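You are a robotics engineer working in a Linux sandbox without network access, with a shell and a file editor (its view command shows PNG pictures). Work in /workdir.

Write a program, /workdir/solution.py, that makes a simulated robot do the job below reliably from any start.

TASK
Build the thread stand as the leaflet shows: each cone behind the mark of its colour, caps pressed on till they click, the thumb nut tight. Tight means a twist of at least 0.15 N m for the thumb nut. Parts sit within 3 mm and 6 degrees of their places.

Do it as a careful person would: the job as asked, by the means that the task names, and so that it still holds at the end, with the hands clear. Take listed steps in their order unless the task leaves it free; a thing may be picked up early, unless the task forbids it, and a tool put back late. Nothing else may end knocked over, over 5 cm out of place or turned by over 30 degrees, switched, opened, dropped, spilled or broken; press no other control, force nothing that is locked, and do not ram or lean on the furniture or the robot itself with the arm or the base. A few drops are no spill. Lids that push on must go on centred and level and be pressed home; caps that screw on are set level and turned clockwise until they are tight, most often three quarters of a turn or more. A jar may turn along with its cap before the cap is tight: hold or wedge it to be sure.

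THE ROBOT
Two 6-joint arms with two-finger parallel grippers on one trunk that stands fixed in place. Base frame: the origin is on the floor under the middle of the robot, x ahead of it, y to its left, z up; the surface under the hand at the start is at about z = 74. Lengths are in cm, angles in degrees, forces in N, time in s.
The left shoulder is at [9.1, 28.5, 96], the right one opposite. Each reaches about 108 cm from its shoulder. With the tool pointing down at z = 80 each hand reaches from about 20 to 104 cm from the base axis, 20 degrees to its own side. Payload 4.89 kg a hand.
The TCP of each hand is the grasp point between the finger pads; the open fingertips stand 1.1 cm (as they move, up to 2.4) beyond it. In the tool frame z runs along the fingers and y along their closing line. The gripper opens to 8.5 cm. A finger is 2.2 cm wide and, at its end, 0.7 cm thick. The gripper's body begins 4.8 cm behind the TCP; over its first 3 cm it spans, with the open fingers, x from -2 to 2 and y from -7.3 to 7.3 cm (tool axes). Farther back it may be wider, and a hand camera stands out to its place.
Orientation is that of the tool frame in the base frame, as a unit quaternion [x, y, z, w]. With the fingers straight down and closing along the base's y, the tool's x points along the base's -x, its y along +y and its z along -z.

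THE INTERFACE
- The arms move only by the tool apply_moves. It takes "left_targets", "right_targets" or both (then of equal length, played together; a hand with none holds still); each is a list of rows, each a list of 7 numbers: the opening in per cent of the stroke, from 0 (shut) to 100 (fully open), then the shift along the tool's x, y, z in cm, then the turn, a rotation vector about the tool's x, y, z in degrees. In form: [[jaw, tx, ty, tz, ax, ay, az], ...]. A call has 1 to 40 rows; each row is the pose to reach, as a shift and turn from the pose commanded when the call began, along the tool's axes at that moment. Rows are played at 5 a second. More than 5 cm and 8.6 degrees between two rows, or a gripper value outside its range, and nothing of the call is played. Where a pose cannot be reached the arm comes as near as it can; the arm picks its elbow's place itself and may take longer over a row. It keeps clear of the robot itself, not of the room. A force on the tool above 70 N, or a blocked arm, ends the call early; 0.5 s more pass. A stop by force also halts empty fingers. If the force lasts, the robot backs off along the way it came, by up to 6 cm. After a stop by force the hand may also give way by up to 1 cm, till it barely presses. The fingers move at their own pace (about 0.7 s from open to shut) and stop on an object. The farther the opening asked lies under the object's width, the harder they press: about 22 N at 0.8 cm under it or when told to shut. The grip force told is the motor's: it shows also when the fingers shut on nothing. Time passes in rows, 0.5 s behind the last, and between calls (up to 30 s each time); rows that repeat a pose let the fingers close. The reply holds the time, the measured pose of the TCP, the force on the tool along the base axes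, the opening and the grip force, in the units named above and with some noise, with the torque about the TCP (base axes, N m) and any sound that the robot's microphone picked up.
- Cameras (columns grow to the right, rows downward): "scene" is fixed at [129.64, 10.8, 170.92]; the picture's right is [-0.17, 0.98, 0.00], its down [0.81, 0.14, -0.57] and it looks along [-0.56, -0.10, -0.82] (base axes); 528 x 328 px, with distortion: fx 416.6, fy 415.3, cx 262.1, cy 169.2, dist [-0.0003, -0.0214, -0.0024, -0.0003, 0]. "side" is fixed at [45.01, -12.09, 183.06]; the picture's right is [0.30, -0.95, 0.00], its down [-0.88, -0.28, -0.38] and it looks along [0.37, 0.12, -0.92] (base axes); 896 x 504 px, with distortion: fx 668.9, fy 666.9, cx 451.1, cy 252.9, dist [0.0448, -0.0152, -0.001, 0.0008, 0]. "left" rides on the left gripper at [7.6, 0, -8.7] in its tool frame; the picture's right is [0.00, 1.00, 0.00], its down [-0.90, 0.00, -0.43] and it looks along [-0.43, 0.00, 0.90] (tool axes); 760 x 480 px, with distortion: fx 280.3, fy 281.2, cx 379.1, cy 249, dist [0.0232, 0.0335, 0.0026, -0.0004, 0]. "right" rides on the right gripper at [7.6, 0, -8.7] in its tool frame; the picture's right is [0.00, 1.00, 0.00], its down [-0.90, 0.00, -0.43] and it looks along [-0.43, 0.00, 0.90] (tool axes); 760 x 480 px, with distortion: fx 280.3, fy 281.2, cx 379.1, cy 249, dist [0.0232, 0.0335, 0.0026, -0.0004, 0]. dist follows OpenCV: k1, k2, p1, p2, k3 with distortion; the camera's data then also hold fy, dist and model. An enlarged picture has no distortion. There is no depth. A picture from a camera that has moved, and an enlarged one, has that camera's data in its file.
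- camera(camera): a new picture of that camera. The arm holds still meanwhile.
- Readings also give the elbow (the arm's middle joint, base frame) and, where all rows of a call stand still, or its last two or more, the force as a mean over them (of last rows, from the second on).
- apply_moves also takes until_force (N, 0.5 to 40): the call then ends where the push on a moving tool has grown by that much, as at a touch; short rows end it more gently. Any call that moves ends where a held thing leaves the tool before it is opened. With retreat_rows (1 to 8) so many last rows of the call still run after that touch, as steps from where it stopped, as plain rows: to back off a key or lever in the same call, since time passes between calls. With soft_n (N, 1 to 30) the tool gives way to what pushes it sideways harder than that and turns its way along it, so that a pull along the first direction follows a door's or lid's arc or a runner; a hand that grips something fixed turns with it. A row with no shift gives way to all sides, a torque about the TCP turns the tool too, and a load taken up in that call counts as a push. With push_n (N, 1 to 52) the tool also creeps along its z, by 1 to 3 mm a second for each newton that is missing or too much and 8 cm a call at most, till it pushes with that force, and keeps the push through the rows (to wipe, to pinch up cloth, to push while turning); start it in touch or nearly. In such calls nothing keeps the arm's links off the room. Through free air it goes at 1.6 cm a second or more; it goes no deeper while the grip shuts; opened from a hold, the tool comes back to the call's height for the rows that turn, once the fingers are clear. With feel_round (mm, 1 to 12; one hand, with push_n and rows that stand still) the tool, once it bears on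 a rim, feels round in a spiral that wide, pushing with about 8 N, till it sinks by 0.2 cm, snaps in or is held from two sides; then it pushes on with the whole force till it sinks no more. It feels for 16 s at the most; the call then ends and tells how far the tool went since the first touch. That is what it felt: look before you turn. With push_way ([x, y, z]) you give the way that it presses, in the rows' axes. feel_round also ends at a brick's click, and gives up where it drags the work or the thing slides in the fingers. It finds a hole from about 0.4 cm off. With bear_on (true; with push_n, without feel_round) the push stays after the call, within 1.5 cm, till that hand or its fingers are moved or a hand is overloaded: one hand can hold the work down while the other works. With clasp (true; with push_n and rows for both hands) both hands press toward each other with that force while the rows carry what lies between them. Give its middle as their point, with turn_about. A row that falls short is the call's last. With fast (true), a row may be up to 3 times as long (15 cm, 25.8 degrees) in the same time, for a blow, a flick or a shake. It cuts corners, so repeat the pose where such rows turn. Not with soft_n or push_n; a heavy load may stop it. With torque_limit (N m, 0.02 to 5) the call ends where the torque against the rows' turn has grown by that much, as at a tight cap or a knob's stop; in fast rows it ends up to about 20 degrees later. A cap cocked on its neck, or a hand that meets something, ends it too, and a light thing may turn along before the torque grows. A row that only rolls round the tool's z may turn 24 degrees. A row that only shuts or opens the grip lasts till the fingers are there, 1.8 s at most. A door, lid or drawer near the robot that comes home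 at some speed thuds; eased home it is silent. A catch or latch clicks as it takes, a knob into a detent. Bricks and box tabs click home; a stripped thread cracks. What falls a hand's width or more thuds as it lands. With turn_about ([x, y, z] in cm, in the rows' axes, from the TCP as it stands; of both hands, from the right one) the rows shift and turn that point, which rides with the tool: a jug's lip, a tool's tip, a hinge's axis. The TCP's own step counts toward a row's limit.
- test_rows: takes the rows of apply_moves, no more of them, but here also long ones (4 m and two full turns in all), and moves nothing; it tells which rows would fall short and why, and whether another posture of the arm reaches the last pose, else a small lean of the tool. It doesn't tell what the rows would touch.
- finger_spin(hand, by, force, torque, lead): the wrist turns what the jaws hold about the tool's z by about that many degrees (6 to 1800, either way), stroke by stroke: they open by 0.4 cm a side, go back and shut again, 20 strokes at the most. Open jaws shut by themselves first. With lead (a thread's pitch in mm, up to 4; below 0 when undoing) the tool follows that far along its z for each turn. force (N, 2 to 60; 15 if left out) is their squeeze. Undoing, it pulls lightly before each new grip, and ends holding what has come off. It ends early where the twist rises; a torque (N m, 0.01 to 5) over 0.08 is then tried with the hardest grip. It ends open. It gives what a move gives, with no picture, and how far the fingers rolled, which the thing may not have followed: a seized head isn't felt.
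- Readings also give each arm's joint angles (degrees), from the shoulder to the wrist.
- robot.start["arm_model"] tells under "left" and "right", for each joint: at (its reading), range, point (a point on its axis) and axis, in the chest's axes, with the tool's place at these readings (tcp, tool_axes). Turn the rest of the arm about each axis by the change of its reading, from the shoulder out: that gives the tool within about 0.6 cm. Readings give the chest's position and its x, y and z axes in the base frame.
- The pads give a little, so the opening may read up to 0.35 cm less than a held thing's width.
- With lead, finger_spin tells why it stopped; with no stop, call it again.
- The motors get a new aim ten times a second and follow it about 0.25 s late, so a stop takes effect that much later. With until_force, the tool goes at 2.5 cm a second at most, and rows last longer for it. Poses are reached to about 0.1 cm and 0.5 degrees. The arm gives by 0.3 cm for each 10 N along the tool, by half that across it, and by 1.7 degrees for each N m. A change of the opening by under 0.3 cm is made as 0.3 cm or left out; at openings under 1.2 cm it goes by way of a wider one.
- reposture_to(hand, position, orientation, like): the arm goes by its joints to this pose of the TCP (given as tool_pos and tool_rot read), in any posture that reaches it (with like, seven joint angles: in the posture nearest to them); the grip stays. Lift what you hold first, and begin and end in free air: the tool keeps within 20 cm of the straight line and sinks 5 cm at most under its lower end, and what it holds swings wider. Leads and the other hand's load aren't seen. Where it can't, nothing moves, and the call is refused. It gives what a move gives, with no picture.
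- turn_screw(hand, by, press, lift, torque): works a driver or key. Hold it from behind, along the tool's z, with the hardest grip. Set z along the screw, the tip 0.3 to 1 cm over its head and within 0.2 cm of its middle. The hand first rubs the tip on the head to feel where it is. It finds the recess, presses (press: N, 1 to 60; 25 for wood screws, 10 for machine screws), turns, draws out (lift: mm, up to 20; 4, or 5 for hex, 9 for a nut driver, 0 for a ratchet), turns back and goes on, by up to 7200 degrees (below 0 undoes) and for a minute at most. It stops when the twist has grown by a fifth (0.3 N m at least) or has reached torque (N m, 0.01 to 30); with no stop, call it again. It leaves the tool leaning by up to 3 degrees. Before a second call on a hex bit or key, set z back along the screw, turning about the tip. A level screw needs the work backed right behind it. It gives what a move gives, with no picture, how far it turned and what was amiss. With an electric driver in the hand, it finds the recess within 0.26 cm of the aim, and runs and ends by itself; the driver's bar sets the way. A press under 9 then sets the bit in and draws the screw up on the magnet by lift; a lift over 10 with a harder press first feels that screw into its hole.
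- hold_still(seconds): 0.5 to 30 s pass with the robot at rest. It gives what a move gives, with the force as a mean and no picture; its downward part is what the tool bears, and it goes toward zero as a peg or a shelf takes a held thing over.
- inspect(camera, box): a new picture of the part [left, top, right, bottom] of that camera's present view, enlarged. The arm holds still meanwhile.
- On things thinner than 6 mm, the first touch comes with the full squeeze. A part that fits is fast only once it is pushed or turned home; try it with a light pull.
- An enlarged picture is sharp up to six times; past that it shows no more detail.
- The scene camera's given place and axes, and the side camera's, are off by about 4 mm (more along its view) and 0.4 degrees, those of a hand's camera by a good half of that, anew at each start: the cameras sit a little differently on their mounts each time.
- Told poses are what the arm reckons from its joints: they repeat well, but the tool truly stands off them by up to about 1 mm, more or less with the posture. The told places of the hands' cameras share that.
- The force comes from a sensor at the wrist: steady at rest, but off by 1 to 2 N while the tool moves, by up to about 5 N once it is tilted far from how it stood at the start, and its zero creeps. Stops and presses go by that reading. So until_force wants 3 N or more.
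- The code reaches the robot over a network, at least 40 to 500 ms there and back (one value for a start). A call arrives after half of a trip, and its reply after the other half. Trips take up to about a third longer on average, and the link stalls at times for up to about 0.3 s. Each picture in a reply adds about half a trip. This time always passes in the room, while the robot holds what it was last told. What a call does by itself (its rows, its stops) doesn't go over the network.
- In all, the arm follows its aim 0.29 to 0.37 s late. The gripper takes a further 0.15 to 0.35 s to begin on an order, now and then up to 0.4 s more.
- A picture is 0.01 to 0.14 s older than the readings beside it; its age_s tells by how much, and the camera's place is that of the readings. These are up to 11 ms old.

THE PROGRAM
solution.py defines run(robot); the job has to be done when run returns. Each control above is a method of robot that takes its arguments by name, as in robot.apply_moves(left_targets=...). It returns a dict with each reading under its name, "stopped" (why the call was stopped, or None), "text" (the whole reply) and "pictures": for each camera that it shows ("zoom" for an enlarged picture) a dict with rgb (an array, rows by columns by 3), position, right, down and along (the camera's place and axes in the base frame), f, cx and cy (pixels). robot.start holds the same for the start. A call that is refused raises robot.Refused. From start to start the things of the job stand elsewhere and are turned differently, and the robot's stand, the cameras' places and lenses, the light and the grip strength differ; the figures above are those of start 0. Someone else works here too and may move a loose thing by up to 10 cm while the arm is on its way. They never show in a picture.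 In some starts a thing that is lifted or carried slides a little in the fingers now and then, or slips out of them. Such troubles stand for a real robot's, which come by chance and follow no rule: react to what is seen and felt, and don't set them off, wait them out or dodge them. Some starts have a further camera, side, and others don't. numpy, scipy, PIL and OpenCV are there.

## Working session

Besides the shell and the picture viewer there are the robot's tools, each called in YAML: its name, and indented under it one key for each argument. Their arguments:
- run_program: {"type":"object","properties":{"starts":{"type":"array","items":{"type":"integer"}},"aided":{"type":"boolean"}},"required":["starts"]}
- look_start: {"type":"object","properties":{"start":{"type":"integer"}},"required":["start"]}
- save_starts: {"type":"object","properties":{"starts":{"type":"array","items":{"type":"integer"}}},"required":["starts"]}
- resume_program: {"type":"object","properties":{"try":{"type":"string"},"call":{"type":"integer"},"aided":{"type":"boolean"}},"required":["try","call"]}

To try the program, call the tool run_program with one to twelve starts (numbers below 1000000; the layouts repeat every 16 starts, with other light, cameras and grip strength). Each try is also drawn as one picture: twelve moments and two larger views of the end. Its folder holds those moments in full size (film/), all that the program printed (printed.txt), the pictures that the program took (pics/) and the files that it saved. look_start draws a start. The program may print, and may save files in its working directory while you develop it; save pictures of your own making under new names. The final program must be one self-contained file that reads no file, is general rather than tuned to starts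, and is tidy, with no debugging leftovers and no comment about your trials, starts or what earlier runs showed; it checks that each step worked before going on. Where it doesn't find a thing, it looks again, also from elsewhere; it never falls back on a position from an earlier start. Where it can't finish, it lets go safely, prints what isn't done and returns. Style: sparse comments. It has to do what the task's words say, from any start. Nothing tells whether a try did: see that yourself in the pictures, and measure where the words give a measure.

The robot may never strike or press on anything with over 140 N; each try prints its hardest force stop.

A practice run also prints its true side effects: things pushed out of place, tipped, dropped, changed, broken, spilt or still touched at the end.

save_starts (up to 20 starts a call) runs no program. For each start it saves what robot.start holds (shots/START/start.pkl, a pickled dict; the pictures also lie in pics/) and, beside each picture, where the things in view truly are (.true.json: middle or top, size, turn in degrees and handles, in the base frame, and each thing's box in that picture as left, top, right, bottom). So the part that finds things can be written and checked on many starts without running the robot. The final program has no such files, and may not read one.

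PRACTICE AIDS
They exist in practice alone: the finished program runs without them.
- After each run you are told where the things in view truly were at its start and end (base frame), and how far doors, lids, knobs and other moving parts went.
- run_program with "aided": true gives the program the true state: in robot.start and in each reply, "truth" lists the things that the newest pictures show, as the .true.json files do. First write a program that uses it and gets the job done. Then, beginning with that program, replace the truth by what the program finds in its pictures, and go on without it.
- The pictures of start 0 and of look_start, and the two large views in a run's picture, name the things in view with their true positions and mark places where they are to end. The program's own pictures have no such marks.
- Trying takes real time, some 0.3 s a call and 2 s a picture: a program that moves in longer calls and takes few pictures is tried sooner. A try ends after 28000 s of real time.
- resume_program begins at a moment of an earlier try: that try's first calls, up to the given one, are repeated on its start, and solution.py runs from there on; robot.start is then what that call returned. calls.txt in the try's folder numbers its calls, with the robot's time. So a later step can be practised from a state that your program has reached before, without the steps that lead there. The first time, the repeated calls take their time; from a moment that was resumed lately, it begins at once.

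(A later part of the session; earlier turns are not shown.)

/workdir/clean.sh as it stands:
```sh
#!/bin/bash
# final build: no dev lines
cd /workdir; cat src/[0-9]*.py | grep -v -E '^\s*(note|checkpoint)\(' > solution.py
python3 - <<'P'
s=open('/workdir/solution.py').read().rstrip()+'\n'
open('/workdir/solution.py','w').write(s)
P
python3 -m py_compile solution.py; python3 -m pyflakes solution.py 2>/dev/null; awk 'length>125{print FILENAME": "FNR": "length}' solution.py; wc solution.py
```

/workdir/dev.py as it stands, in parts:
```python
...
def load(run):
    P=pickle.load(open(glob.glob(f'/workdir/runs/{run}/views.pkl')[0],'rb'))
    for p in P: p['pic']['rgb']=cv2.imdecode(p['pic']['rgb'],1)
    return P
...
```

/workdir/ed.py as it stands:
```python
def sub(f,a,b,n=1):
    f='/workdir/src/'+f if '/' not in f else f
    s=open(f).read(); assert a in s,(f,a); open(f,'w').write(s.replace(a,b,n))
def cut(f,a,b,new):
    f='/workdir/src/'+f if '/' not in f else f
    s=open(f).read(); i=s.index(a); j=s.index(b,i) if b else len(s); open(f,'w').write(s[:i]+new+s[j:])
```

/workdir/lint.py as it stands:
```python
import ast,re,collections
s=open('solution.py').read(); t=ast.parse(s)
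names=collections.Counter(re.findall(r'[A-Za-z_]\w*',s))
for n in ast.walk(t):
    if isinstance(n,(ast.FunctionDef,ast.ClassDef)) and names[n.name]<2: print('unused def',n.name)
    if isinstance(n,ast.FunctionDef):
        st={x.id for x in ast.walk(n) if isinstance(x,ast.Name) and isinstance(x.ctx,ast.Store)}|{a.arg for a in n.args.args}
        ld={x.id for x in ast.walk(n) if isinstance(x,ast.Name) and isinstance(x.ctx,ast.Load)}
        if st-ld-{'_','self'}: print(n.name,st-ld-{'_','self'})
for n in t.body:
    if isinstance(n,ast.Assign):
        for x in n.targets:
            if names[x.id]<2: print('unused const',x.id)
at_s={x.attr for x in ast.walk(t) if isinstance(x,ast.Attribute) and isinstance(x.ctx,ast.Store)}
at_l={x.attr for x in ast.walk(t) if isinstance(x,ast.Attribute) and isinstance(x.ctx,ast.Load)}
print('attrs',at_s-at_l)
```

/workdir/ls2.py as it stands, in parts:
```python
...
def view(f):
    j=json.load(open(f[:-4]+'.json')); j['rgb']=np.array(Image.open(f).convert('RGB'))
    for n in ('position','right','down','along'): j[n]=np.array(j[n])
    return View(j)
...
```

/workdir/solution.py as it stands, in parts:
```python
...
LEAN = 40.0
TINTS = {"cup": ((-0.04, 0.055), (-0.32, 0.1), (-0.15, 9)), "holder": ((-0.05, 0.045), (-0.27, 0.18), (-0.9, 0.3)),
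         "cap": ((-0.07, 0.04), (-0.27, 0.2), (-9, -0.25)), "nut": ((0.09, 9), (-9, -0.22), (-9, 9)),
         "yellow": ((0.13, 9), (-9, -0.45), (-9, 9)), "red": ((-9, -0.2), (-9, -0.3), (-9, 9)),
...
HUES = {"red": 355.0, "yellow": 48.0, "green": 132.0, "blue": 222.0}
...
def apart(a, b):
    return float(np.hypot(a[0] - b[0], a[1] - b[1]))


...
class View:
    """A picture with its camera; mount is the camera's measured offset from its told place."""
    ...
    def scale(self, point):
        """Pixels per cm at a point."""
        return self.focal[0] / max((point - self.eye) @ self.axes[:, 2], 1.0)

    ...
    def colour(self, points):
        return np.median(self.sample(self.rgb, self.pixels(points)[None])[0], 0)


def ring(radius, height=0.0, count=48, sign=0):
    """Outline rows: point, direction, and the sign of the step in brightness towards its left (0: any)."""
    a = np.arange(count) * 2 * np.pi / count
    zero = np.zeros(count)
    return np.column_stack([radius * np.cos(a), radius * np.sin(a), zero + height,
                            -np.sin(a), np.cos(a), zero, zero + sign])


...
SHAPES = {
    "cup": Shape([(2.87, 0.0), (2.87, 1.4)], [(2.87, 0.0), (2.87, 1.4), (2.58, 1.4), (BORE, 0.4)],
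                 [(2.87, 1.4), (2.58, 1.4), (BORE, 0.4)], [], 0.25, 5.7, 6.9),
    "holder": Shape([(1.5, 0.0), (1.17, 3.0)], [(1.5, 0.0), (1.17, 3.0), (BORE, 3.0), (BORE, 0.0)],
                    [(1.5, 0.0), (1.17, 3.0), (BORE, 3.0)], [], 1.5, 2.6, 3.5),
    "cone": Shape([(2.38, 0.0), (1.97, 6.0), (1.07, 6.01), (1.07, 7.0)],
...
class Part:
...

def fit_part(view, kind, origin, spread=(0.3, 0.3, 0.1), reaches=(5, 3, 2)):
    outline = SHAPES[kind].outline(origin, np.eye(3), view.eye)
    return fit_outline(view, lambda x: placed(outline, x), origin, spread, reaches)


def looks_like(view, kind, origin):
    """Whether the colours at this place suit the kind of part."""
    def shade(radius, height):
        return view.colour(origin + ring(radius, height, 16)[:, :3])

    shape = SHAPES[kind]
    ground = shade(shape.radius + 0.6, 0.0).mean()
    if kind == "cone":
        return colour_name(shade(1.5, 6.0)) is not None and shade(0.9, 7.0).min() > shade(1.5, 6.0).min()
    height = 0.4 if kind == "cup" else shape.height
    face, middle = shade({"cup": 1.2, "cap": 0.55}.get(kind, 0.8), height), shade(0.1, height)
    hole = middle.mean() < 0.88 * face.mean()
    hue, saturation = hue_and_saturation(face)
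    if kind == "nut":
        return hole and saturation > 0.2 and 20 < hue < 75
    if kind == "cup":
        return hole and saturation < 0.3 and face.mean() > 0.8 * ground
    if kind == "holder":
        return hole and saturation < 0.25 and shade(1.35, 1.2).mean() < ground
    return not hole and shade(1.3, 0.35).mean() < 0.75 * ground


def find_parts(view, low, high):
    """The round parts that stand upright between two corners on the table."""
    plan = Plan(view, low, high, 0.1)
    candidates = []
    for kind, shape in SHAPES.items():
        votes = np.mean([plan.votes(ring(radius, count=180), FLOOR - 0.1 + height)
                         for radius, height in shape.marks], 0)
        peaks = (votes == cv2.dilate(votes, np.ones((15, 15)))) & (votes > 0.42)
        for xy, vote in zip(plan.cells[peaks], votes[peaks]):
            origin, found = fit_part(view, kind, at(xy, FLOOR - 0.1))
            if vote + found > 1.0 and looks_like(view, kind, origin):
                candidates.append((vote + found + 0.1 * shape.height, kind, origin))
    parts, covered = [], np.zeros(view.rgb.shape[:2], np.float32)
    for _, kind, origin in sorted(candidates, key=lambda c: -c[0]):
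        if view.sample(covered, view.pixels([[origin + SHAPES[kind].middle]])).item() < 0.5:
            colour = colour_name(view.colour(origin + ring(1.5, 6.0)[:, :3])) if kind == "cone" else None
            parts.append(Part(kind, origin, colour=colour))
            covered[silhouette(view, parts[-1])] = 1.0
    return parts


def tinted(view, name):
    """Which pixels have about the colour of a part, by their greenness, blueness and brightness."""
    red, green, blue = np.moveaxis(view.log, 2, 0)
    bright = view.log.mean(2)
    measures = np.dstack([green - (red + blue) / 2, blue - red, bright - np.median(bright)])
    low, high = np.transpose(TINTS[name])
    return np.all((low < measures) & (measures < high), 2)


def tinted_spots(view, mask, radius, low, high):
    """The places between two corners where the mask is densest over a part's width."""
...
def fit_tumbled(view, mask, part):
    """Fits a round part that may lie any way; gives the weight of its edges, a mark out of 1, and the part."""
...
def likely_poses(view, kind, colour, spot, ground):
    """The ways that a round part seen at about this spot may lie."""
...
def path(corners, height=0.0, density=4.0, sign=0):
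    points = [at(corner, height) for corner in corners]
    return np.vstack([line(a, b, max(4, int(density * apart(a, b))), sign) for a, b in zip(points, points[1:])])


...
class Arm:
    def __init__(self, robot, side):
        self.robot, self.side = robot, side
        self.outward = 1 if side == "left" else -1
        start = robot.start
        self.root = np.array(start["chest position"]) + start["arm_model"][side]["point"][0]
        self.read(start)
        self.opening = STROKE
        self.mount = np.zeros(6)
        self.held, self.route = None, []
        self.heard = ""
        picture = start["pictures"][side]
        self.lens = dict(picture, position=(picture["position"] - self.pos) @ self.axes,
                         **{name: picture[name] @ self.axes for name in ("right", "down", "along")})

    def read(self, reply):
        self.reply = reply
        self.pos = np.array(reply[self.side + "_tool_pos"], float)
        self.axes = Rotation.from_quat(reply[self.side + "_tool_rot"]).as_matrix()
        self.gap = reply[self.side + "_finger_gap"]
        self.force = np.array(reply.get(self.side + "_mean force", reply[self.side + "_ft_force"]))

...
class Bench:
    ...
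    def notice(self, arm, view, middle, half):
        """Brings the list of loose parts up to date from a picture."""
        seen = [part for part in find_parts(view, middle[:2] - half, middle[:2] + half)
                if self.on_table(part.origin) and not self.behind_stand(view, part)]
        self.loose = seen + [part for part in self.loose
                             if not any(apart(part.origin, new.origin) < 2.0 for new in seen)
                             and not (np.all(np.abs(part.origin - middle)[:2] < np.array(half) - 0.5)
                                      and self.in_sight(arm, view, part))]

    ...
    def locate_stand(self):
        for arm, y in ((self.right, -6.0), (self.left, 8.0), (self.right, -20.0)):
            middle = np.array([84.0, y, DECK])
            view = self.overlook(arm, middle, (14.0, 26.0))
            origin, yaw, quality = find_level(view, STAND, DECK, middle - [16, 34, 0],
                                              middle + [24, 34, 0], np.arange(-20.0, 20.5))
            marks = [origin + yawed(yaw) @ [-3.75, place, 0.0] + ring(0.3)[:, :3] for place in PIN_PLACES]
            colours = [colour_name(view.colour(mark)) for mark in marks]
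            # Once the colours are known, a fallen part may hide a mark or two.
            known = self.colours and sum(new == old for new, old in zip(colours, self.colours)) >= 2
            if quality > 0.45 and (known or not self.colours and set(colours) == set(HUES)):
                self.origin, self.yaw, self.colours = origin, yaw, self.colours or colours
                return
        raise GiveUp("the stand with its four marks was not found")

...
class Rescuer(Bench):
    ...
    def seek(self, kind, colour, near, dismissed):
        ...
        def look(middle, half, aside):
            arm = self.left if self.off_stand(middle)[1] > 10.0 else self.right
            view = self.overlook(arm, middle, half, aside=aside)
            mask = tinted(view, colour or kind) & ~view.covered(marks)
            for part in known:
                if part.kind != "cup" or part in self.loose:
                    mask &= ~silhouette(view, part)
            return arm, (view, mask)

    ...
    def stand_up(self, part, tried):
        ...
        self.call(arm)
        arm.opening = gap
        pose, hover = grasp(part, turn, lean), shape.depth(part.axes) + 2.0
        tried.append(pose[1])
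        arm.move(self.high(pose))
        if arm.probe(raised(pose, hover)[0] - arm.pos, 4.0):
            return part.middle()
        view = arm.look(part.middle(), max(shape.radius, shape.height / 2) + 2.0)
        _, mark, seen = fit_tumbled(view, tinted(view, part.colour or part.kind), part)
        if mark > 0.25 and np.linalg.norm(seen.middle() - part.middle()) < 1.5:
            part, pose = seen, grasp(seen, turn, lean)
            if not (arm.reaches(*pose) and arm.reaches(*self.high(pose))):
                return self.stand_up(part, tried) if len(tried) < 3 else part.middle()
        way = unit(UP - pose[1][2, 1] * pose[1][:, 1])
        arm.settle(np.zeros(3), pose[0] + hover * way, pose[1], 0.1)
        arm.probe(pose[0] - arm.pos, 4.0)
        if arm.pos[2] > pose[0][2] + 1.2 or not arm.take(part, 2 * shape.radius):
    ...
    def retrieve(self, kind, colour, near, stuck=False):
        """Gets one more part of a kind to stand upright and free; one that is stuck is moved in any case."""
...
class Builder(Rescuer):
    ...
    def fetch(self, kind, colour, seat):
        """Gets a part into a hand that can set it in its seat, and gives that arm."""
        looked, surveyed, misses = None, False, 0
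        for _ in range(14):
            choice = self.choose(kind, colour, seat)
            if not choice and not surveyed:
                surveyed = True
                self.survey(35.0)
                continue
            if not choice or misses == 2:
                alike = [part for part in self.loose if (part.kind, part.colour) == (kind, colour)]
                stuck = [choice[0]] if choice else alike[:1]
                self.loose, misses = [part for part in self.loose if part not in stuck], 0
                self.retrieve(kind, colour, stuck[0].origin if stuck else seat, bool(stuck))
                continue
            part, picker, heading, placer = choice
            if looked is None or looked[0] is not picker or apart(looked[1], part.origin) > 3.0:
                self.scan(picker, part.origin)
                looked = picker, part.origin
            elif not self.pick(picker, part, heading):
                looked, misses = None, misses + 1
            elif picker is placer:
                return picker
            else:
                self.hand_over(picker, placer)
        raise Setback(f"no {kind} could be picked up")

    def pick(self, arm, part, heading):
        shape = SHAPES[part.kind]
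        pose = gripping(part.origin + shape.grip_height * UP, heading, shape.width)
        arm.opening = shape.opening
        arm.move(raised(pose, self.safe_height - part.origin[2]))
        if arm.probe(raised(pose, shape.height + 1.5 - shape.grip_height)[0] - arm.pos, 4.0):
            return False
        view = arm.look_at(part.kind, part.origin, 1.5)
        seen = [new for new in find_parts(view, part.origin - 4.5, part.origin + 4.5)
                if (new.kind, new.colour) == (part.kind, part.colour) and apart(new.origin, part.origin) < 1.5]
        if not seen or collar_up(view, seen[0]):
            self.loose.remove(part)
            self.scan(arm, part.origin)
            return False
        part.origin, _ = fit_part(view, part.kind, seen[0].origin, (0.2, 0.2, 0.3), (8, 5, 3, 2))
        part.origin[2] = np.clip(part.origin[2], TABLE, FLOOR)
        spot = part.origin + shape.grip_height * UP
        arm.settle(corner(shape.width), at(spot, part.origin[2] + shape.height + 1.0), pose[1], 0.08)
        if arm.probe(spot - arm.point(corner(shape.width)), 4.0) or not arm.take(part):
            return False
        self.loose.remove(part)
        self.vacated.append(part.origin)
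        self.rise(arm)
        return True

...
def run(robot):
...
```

```bash
cd /workdir && cp -r src src_bak6 && cat > x14.py <<'E'
from ed import *
import glob
def anysub(a,b):
    fs=[f for f in sorted(glob.glob('/workdir/src/*.py')) if a in open(f).read()]
    assert len(fs)==1,(a,fs); sub(fs[0],a,b)
anysub('''TINTS = {"cup": ((-0.04, 0.055), (-0.32, 0.1), (-0.15, 9)), "holder": ((-0.05, 0.045), (-0.27, 0.18), (-0.9, 0.3)),
         "cap": ((-0.07, 0.04), (-0.27, 0.2), (-9, -0.25)),''',
'''TINTS = {"cup": ((-0.03, 0.05), (-0.24, 0.15), (-0.15, 9)), "holder": ((-0.04, 0.04), (-0.22, 0.18), (-0.9, 0.3)),
         "cap": ((-0.06, 0.05), (-0.27, 0.2), (-9, -0.25)),''')
anysub('def tinted(view, name):','def tinted(view, name, cast):')
anysub('red, green, blue = np.moveaxis(view.log, 2, 0)','red, green, blue = np.moveaxis(view.log - cast, 2, 0)')
anysub('tinted(view, colour or kind) &','tinted(view, colour or kind, arm.cast) &')
anysub('tinted(view, part.colour or part.kind), part)','tinted(view, part.colour or part.kind, arm.cast), part)')
anysub('        self.mount = np.zeros(6)\n','        self.mount, self.cast = np.zeros(6), np.zeros(3)\n')
anysub('''        """Brings the list of loose parts up to date from a picture."""
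''','''        """Brings the list of loose parts up to date from a picture; the grey holders tell the camera's colour cast."""
''')
anysub('''        self.loose = seen + [part for part in self.loose
''','''        greys = [view.colour(part.origin + ring(0.8, 3.0)[:, :3]) for part in seen if part.kind == "holder"]
        if greys and not arm.cast.any():
            arm.cast = np.log(np.mean(greys, 0) + 20.0)
        self.loose = seen + [part for part in self.loose
''')
anysub('''def fit_part(view, kind, origin, spread=(0.3, 0.3, 0.1), reaches=(5, 3, 2)):
    outline = SHAPES[kind].outline(origin, np.eye(3), view.eye)
''','''def fit_part(view, kind, origin, spread=(0.3, 0.3, 0.1)):
    outline = SHAPES[kind].outline(origin, np.eye(3), view.eye)
    reaches = (8, 5, 3, 2) if view.scale(origin) > 30.0 else (5, 3, 2)
''')
anysub('(0.2, 0.2, 0.3), (8, 5, 3, 2))\n        part.origin[2]','(0.2, 0.2, 0.3))\n        part.origin[2]')
anysub('if vote + found > 1.0 and looks_like','if vote + found > (0.88 if kind == "holder" else 1.0) and looks_like')
anysub('return hole and saturation < 0.25 and shade(1.35, 1.2).mean() < ground','return hole and saturation < 0.25 and max(shade(1.35, 1.2).mean(), 0.75 * face.mean()) < ground')
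anysub('''            # Once the colours are known, a fallen part may hide a mark or two.
''','''            # Glare may wash out one mark; once the colours are known, a fallen part may hide a mark or two.
            missing = [name for name in HUES if name not in colours]
            if len(missing) == 1:
                colours = [colour or missing[0] for colour in colours]
''')
anysub('looked, surveyed, misses = None, False, 0','looked, surveyed, misses = [], False, 0')
anysub('''                self.loose, misses = [part for part in self.loose if part not in stuck], 0
                self.retrieve(kind, colour, stuck[0].origin if stuck else seat, bool(stuck))
''','''                self.loose = [part for part in self.loose if part not in stuck]
                self.retrieve(kind, colour, stuck[0].origin if stuck else seat, bool(stuck or misses))
                misses = 0
''')
anysub('''            if looked is None or looked[0] is not picker or apart(looked[1], part.origin) > 3.0:
''','''            if not any(arm is picker and apart(spot, part.origin) < 3.0 for arm, spot in looked):
''')
anysub('looked = picker, part.origin','looked.append((picker, part.origin))')
anysub('looked, misses = None, misses + 1','looked, misses = [], misses + 1')
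E
python3 x14.py && ./clean.sh && python3 lint.py; diff final_candidate_1.py solution.py; awk 'length>120' solution.py; grep -n "tinted(" *.py | grep -v -E "^(solution|final_cand)" | head
```

```text
 1669 10568 85584 solution.py
unused def run
attrs set()
33,34c33,34
< TINTS = {"cup": ((-0.04, 0.055), (-0.32, 0.1), (-0.15, 9)), "holder": ((-0.05, 0.045), (-0.27, 0.18), (-0.9, 0.3)),
<          "cap": ((-0.07, 0.04), (-0.27, 0.2), (-9, -0.25)), "nut": ((0.09, 9), (-9, -0.22), (-9, 9)),
---
> TINTS = {"cup": ((-0.03, 0.05), (-0.24, 0.15), (-0.15, 9)), "holder": ((-0.04, 0.04), (-0.22, 0.18), (-0.9, 0.3)),
>          "cap": ((-0.06, 0.05), (-0.27, 0.2), (-9, -0.25)), "nut": ((0.09, 9), (-9, -0.22), (-9, 9)),
345c345
< def fit_part(view, kind, origin, spread=(0.3, 0.3, 0.1), reaches=(5, 3, 2)):
---
> def fit_part(view, kind, origin, spread=(0.3, 0.3, 0.1)):
346a347
>     reaches = (8, 5, 3, 2) if view.scale(origin) > 30.0 else (5, 3, 2)
368c369
<         return hole and saturation < 0.25 and shade(1.35, 1.2).mean() < ground
---
>         return hole and saturation < 0.25 and max(shade(1.35, 1.2).mean(), 0.75 * face.mean()) < ground
382c383
<             if vote + found > 1.0 and looks_like(view, kind, origin):
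---
>             if vote + found > (0.88 if kind == "holder" else 1.0) and looks_like(view, kind, origin):
393c394
< def tinted(view, name):
---
> def tinted(view, name, cast):
395c396
<     red, green, blue = np.moveaxis(view.log, 2, 0)
---
>     red, green, blue = np.moveaxis(view.log - cast, 2, 0)
666c667
<         self.mount = np.zeros(6)
---
>         self.mount, self.cast = np.zeros(6), np.zeros(3)
1020c1021
<         """Brings the list of loose parts up to date from a picture."""
---
>         """Brings the list of loose parts up to date from a picture; the grey holders tell the camera's colour cast."""
1022a1024,1026
>         greys = [view.colour(part.origin + ring(0.8, 3.0)[:, :3]) for part in seen if part.kind == "holder"]
>         if greys and not arm.cast.any():
>             arm.cast = np.log(np.mean(greys, 0) + 20.0)
1039c1043,1046
<             # Once the colours are known, a fallen part may hide a mark or two.
---
>             # Glare may wash out one mark; once the colours are known, a fallen part may hide a mark or two.
>             missing = [name for name in HUES if name not in colours]
>             if len(missing) == 1:
>                 colours = [colour or missing[0] for colour in colours]
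1074c1081
<             mask = tinted(view, colour or kind) & ~view.covered(marks)
---
>             mask = tinted(view, colour or kind, arm.cast) & ~view.covered(marks)
1164c1171
<         _, mark, seen = fit_tumbled(view, tinted(view, part.colour or part.kind), part)
---
>         _, mark, seen = fit_tumbled(view, tinted(view, part.colour or part.kind, arm.cast), part)
1234c1241
<         looked, surveyed, misses = None, False, 0
---
>         looked, surveyed, misses = [], False, 0
1244,1245c1251,1253
<                 self.loose, misses = [part for part in self.loose if part not in stuck], 0
<                 self.retrieve(kind, colour, stuck[0].origin if stuck else seat, bool(stuck))
---
>                 self.loose = [part for part in self.loose if part not in stuck]
>                 self.retrieve(kind, colour, stuck[0].origin if stuck else seat, bool(stuck or misses))
>                 misses = 0
1248c1256
<             if looked is None or looked[0] is not picker or apart(looked[1], part.origin) > 3.0:
---
>             if not any(arm is picker and apart(spot, part.origin) < 3.0 for arm, spot in looked):
1250c1258
<                 looked = picker, part.origin
---
>                 looked.append((picker, part.origin))
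1252c1260
<                 looked, misses = None, misses + 1
---
>                 looked, misses = [], misses + 1
1273c1281
<         part.origin, _ = fit_part(view, part.kind, seen[0].origin, (0.2, 0.2, 0.3), (8, 5, 3, 2))
---
>         part.origin, _ = fit_part(view, part.kind, seen[0].origin, (0.2, 0.2, 0.3))
d331.py:22:    m=S.tinted(v,'holder'); sil=S.silhouette(v,S.Part('holder',o)); l=v.log[sil]
q2.py:5:    v=vw(P[k]); m=tinted(v,kind); mid=np.array([76.,5,74.4])
t2.py:19:            g=grounded(vw(P[last[1]]),part,74.3); v=vw(P[pic]); mask=tinted(v,kind)
tm.py:5:    m=tinted(v,kind,colour); im=draw(v,[],gain=.8); im[m]=im[m]*.5+np.array([127,0,127]); ims.append(im)
tt.py:6:    a=FakeArm(dict(p,held=None)); mask=tinted(v,colour or kind)
x14.py:10:anysub('def tinted(view, name):','def tinted(view, name, cast):')
x14.py:12:anysub('tinted(view, colour or kind) &','tinted(view, colour or kind, arm.cast) &')
x14.py:13:anysub('tinted(view, part.colour or part.kind), part)','tinted(view, part.colour or part.kind, arm.cast), part)')
```

```bash
cd /workdir && cat > reg.py <<'E'
import json,glob,os,pickle,numpy as np,cv2,collections
import solution as N, final_candidate_1 as O
from multiprocessing import Pool
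def job(run):
    cv2.setNumThreads(1)
    P=pickle.load(open(run+'/views.pkl','rb')); out=[]; n=0
    for k,p in enumerate(P):
        if p['who'] not in('overlook','pick'): continue
        p['pic']['rgb']=cv2.imdecode(p['pic']['rgb'],1); v=N.View(p['pic'],p['mount'])
        c=np.array(v.rgb.shape[1::-1])/2
        ray=v.axes@np.r_[(c-v.centre)/v.focal,1]; mid=v.eye+ray*(N.FLOOR-v.eye[2])/ray[2]
        h=12 if p['who']=='overlook' else 4.5
        a,b=(M.find_parts(v,mid[:2]-h,mid[:2]+h) for M in (O,N)); n+=len(b)
        for tag,x,y in (('lost',a,b),('new',b,a)):
            out+=[(run[-3:],k,p['who'],tag,q.kind,q.origin[:2].round(1).tolist()) for q in x if not any(r.kind==q.kind and N.apart(r.origin,q.origin)<.4 for r in y)]
    return n,out
if __name__=='__main__':
    R=Pool(2).map(job,sorted(glob.glob('runs/033_*')+glob.glob('runs/030_start30[0-5]')))
    print(sum(r[0] for r in R))
    for r in R:
        for o in r[1]: print(*o)
E
time python3 reg.py; python3 - <<'E'
import sys; sys.path.insert(0,'/workdir')
import os; os.chdir('/workdir')
from d331 import *
v=view('034_start331',15); P=S.find_parts(v,np.array([60,10.]),np.array([95,45.]))
cast=np.log(np.mean([v.colour(p.origin+S.ring(.8,3.)[:,:3]) for p in P if p.kind=='holder'],0)+20)
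g=np.array([78.8,19.4,74.4])
for k in (158,189,198,209,222,233):
    v=view('034_start331',k); m=S.tinted(v,'holder',cast)
    sp=S.tinted_spots(v,m,1.5,g-6,g+6)
    f=[max((S.fit_tumbled(v,m,p) for p in S.likely_poses(v,'holder',None,s,74.3)),key=lambda f:f[0]) for s in sp]
    print(k,[(p.kind) for p in S.find_parts(v,g[:2]-4,g[:2]+4)],[(round(x[1],2),x[2].origin.round(1).tolist(),x[2].axes[2,2].round(2)) for x in f])
E
```

```text
1698
300 63 pick new cap [85.9, -49.4]
300 71 pick new cap [94.9, -40.7]
300 74 pick new cap [94.8, -40.7]
305 76 overlook lost holder [70.2, -6.0]
305 81 overlook lost holder [70.3, -6.0]
305 86 overlook lost holder [70.3, -6.0]
305 91 overlook lost holder [70.3, -6.1]
305 96 overlook lost holder [70.3, -6.1]
312 33 overlook new holder [87.7, -17.1]
314 68 pick new cap [89.1, -36.2]
314 76 overlook lost holder [69.1, -4.1]
315 28 overlook new holder [69.5, -41.2]
316 26 overlook new holder [75.8, -42.1]
318 61 pick new cap [79.5, -46.7]
321 63 pick new cap [78.9, -44.7]
321 82 overlook lost holder [70.3, -5.9]
322 72 overlook lost holder [69.2, -15.6]
322 77 overlook lost holder [69.3, -15.6]
158 ['holder'] [(np.float64(0.47), [78.8, 19.5, 73.9], np.float64(1.0))]
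189 ['holder'] [(np.float64(0.44), [78.8, 19.5, 74.1], np.float64(1.0))]
198 ['holder'] [(np.float64(0.71), [78.9, 19.5, 73.9], np.float64(1.0))]
209 ['holder'] [(np.float64(0.73), [78.9, 19.5, 73.9], np.float64(1.0))]
222 ['holder'] [(np.float64(0.66), [78.8, 19.5, 74.3], np.float64(1.0))]
233 ['holder'] [(np.float64(0.53), [78.8, 19.5, 74.1], np.float64(1.0))]
real	1m38.944s
user	3m3.884s
sys	0m1.248s
```

```bash
cd /workdir && cp solution.py final_candidate_2.py && md5sum solution.py
```

```text
118333518c4ed53b1b0f2e9e7013eaff  solution.py
```

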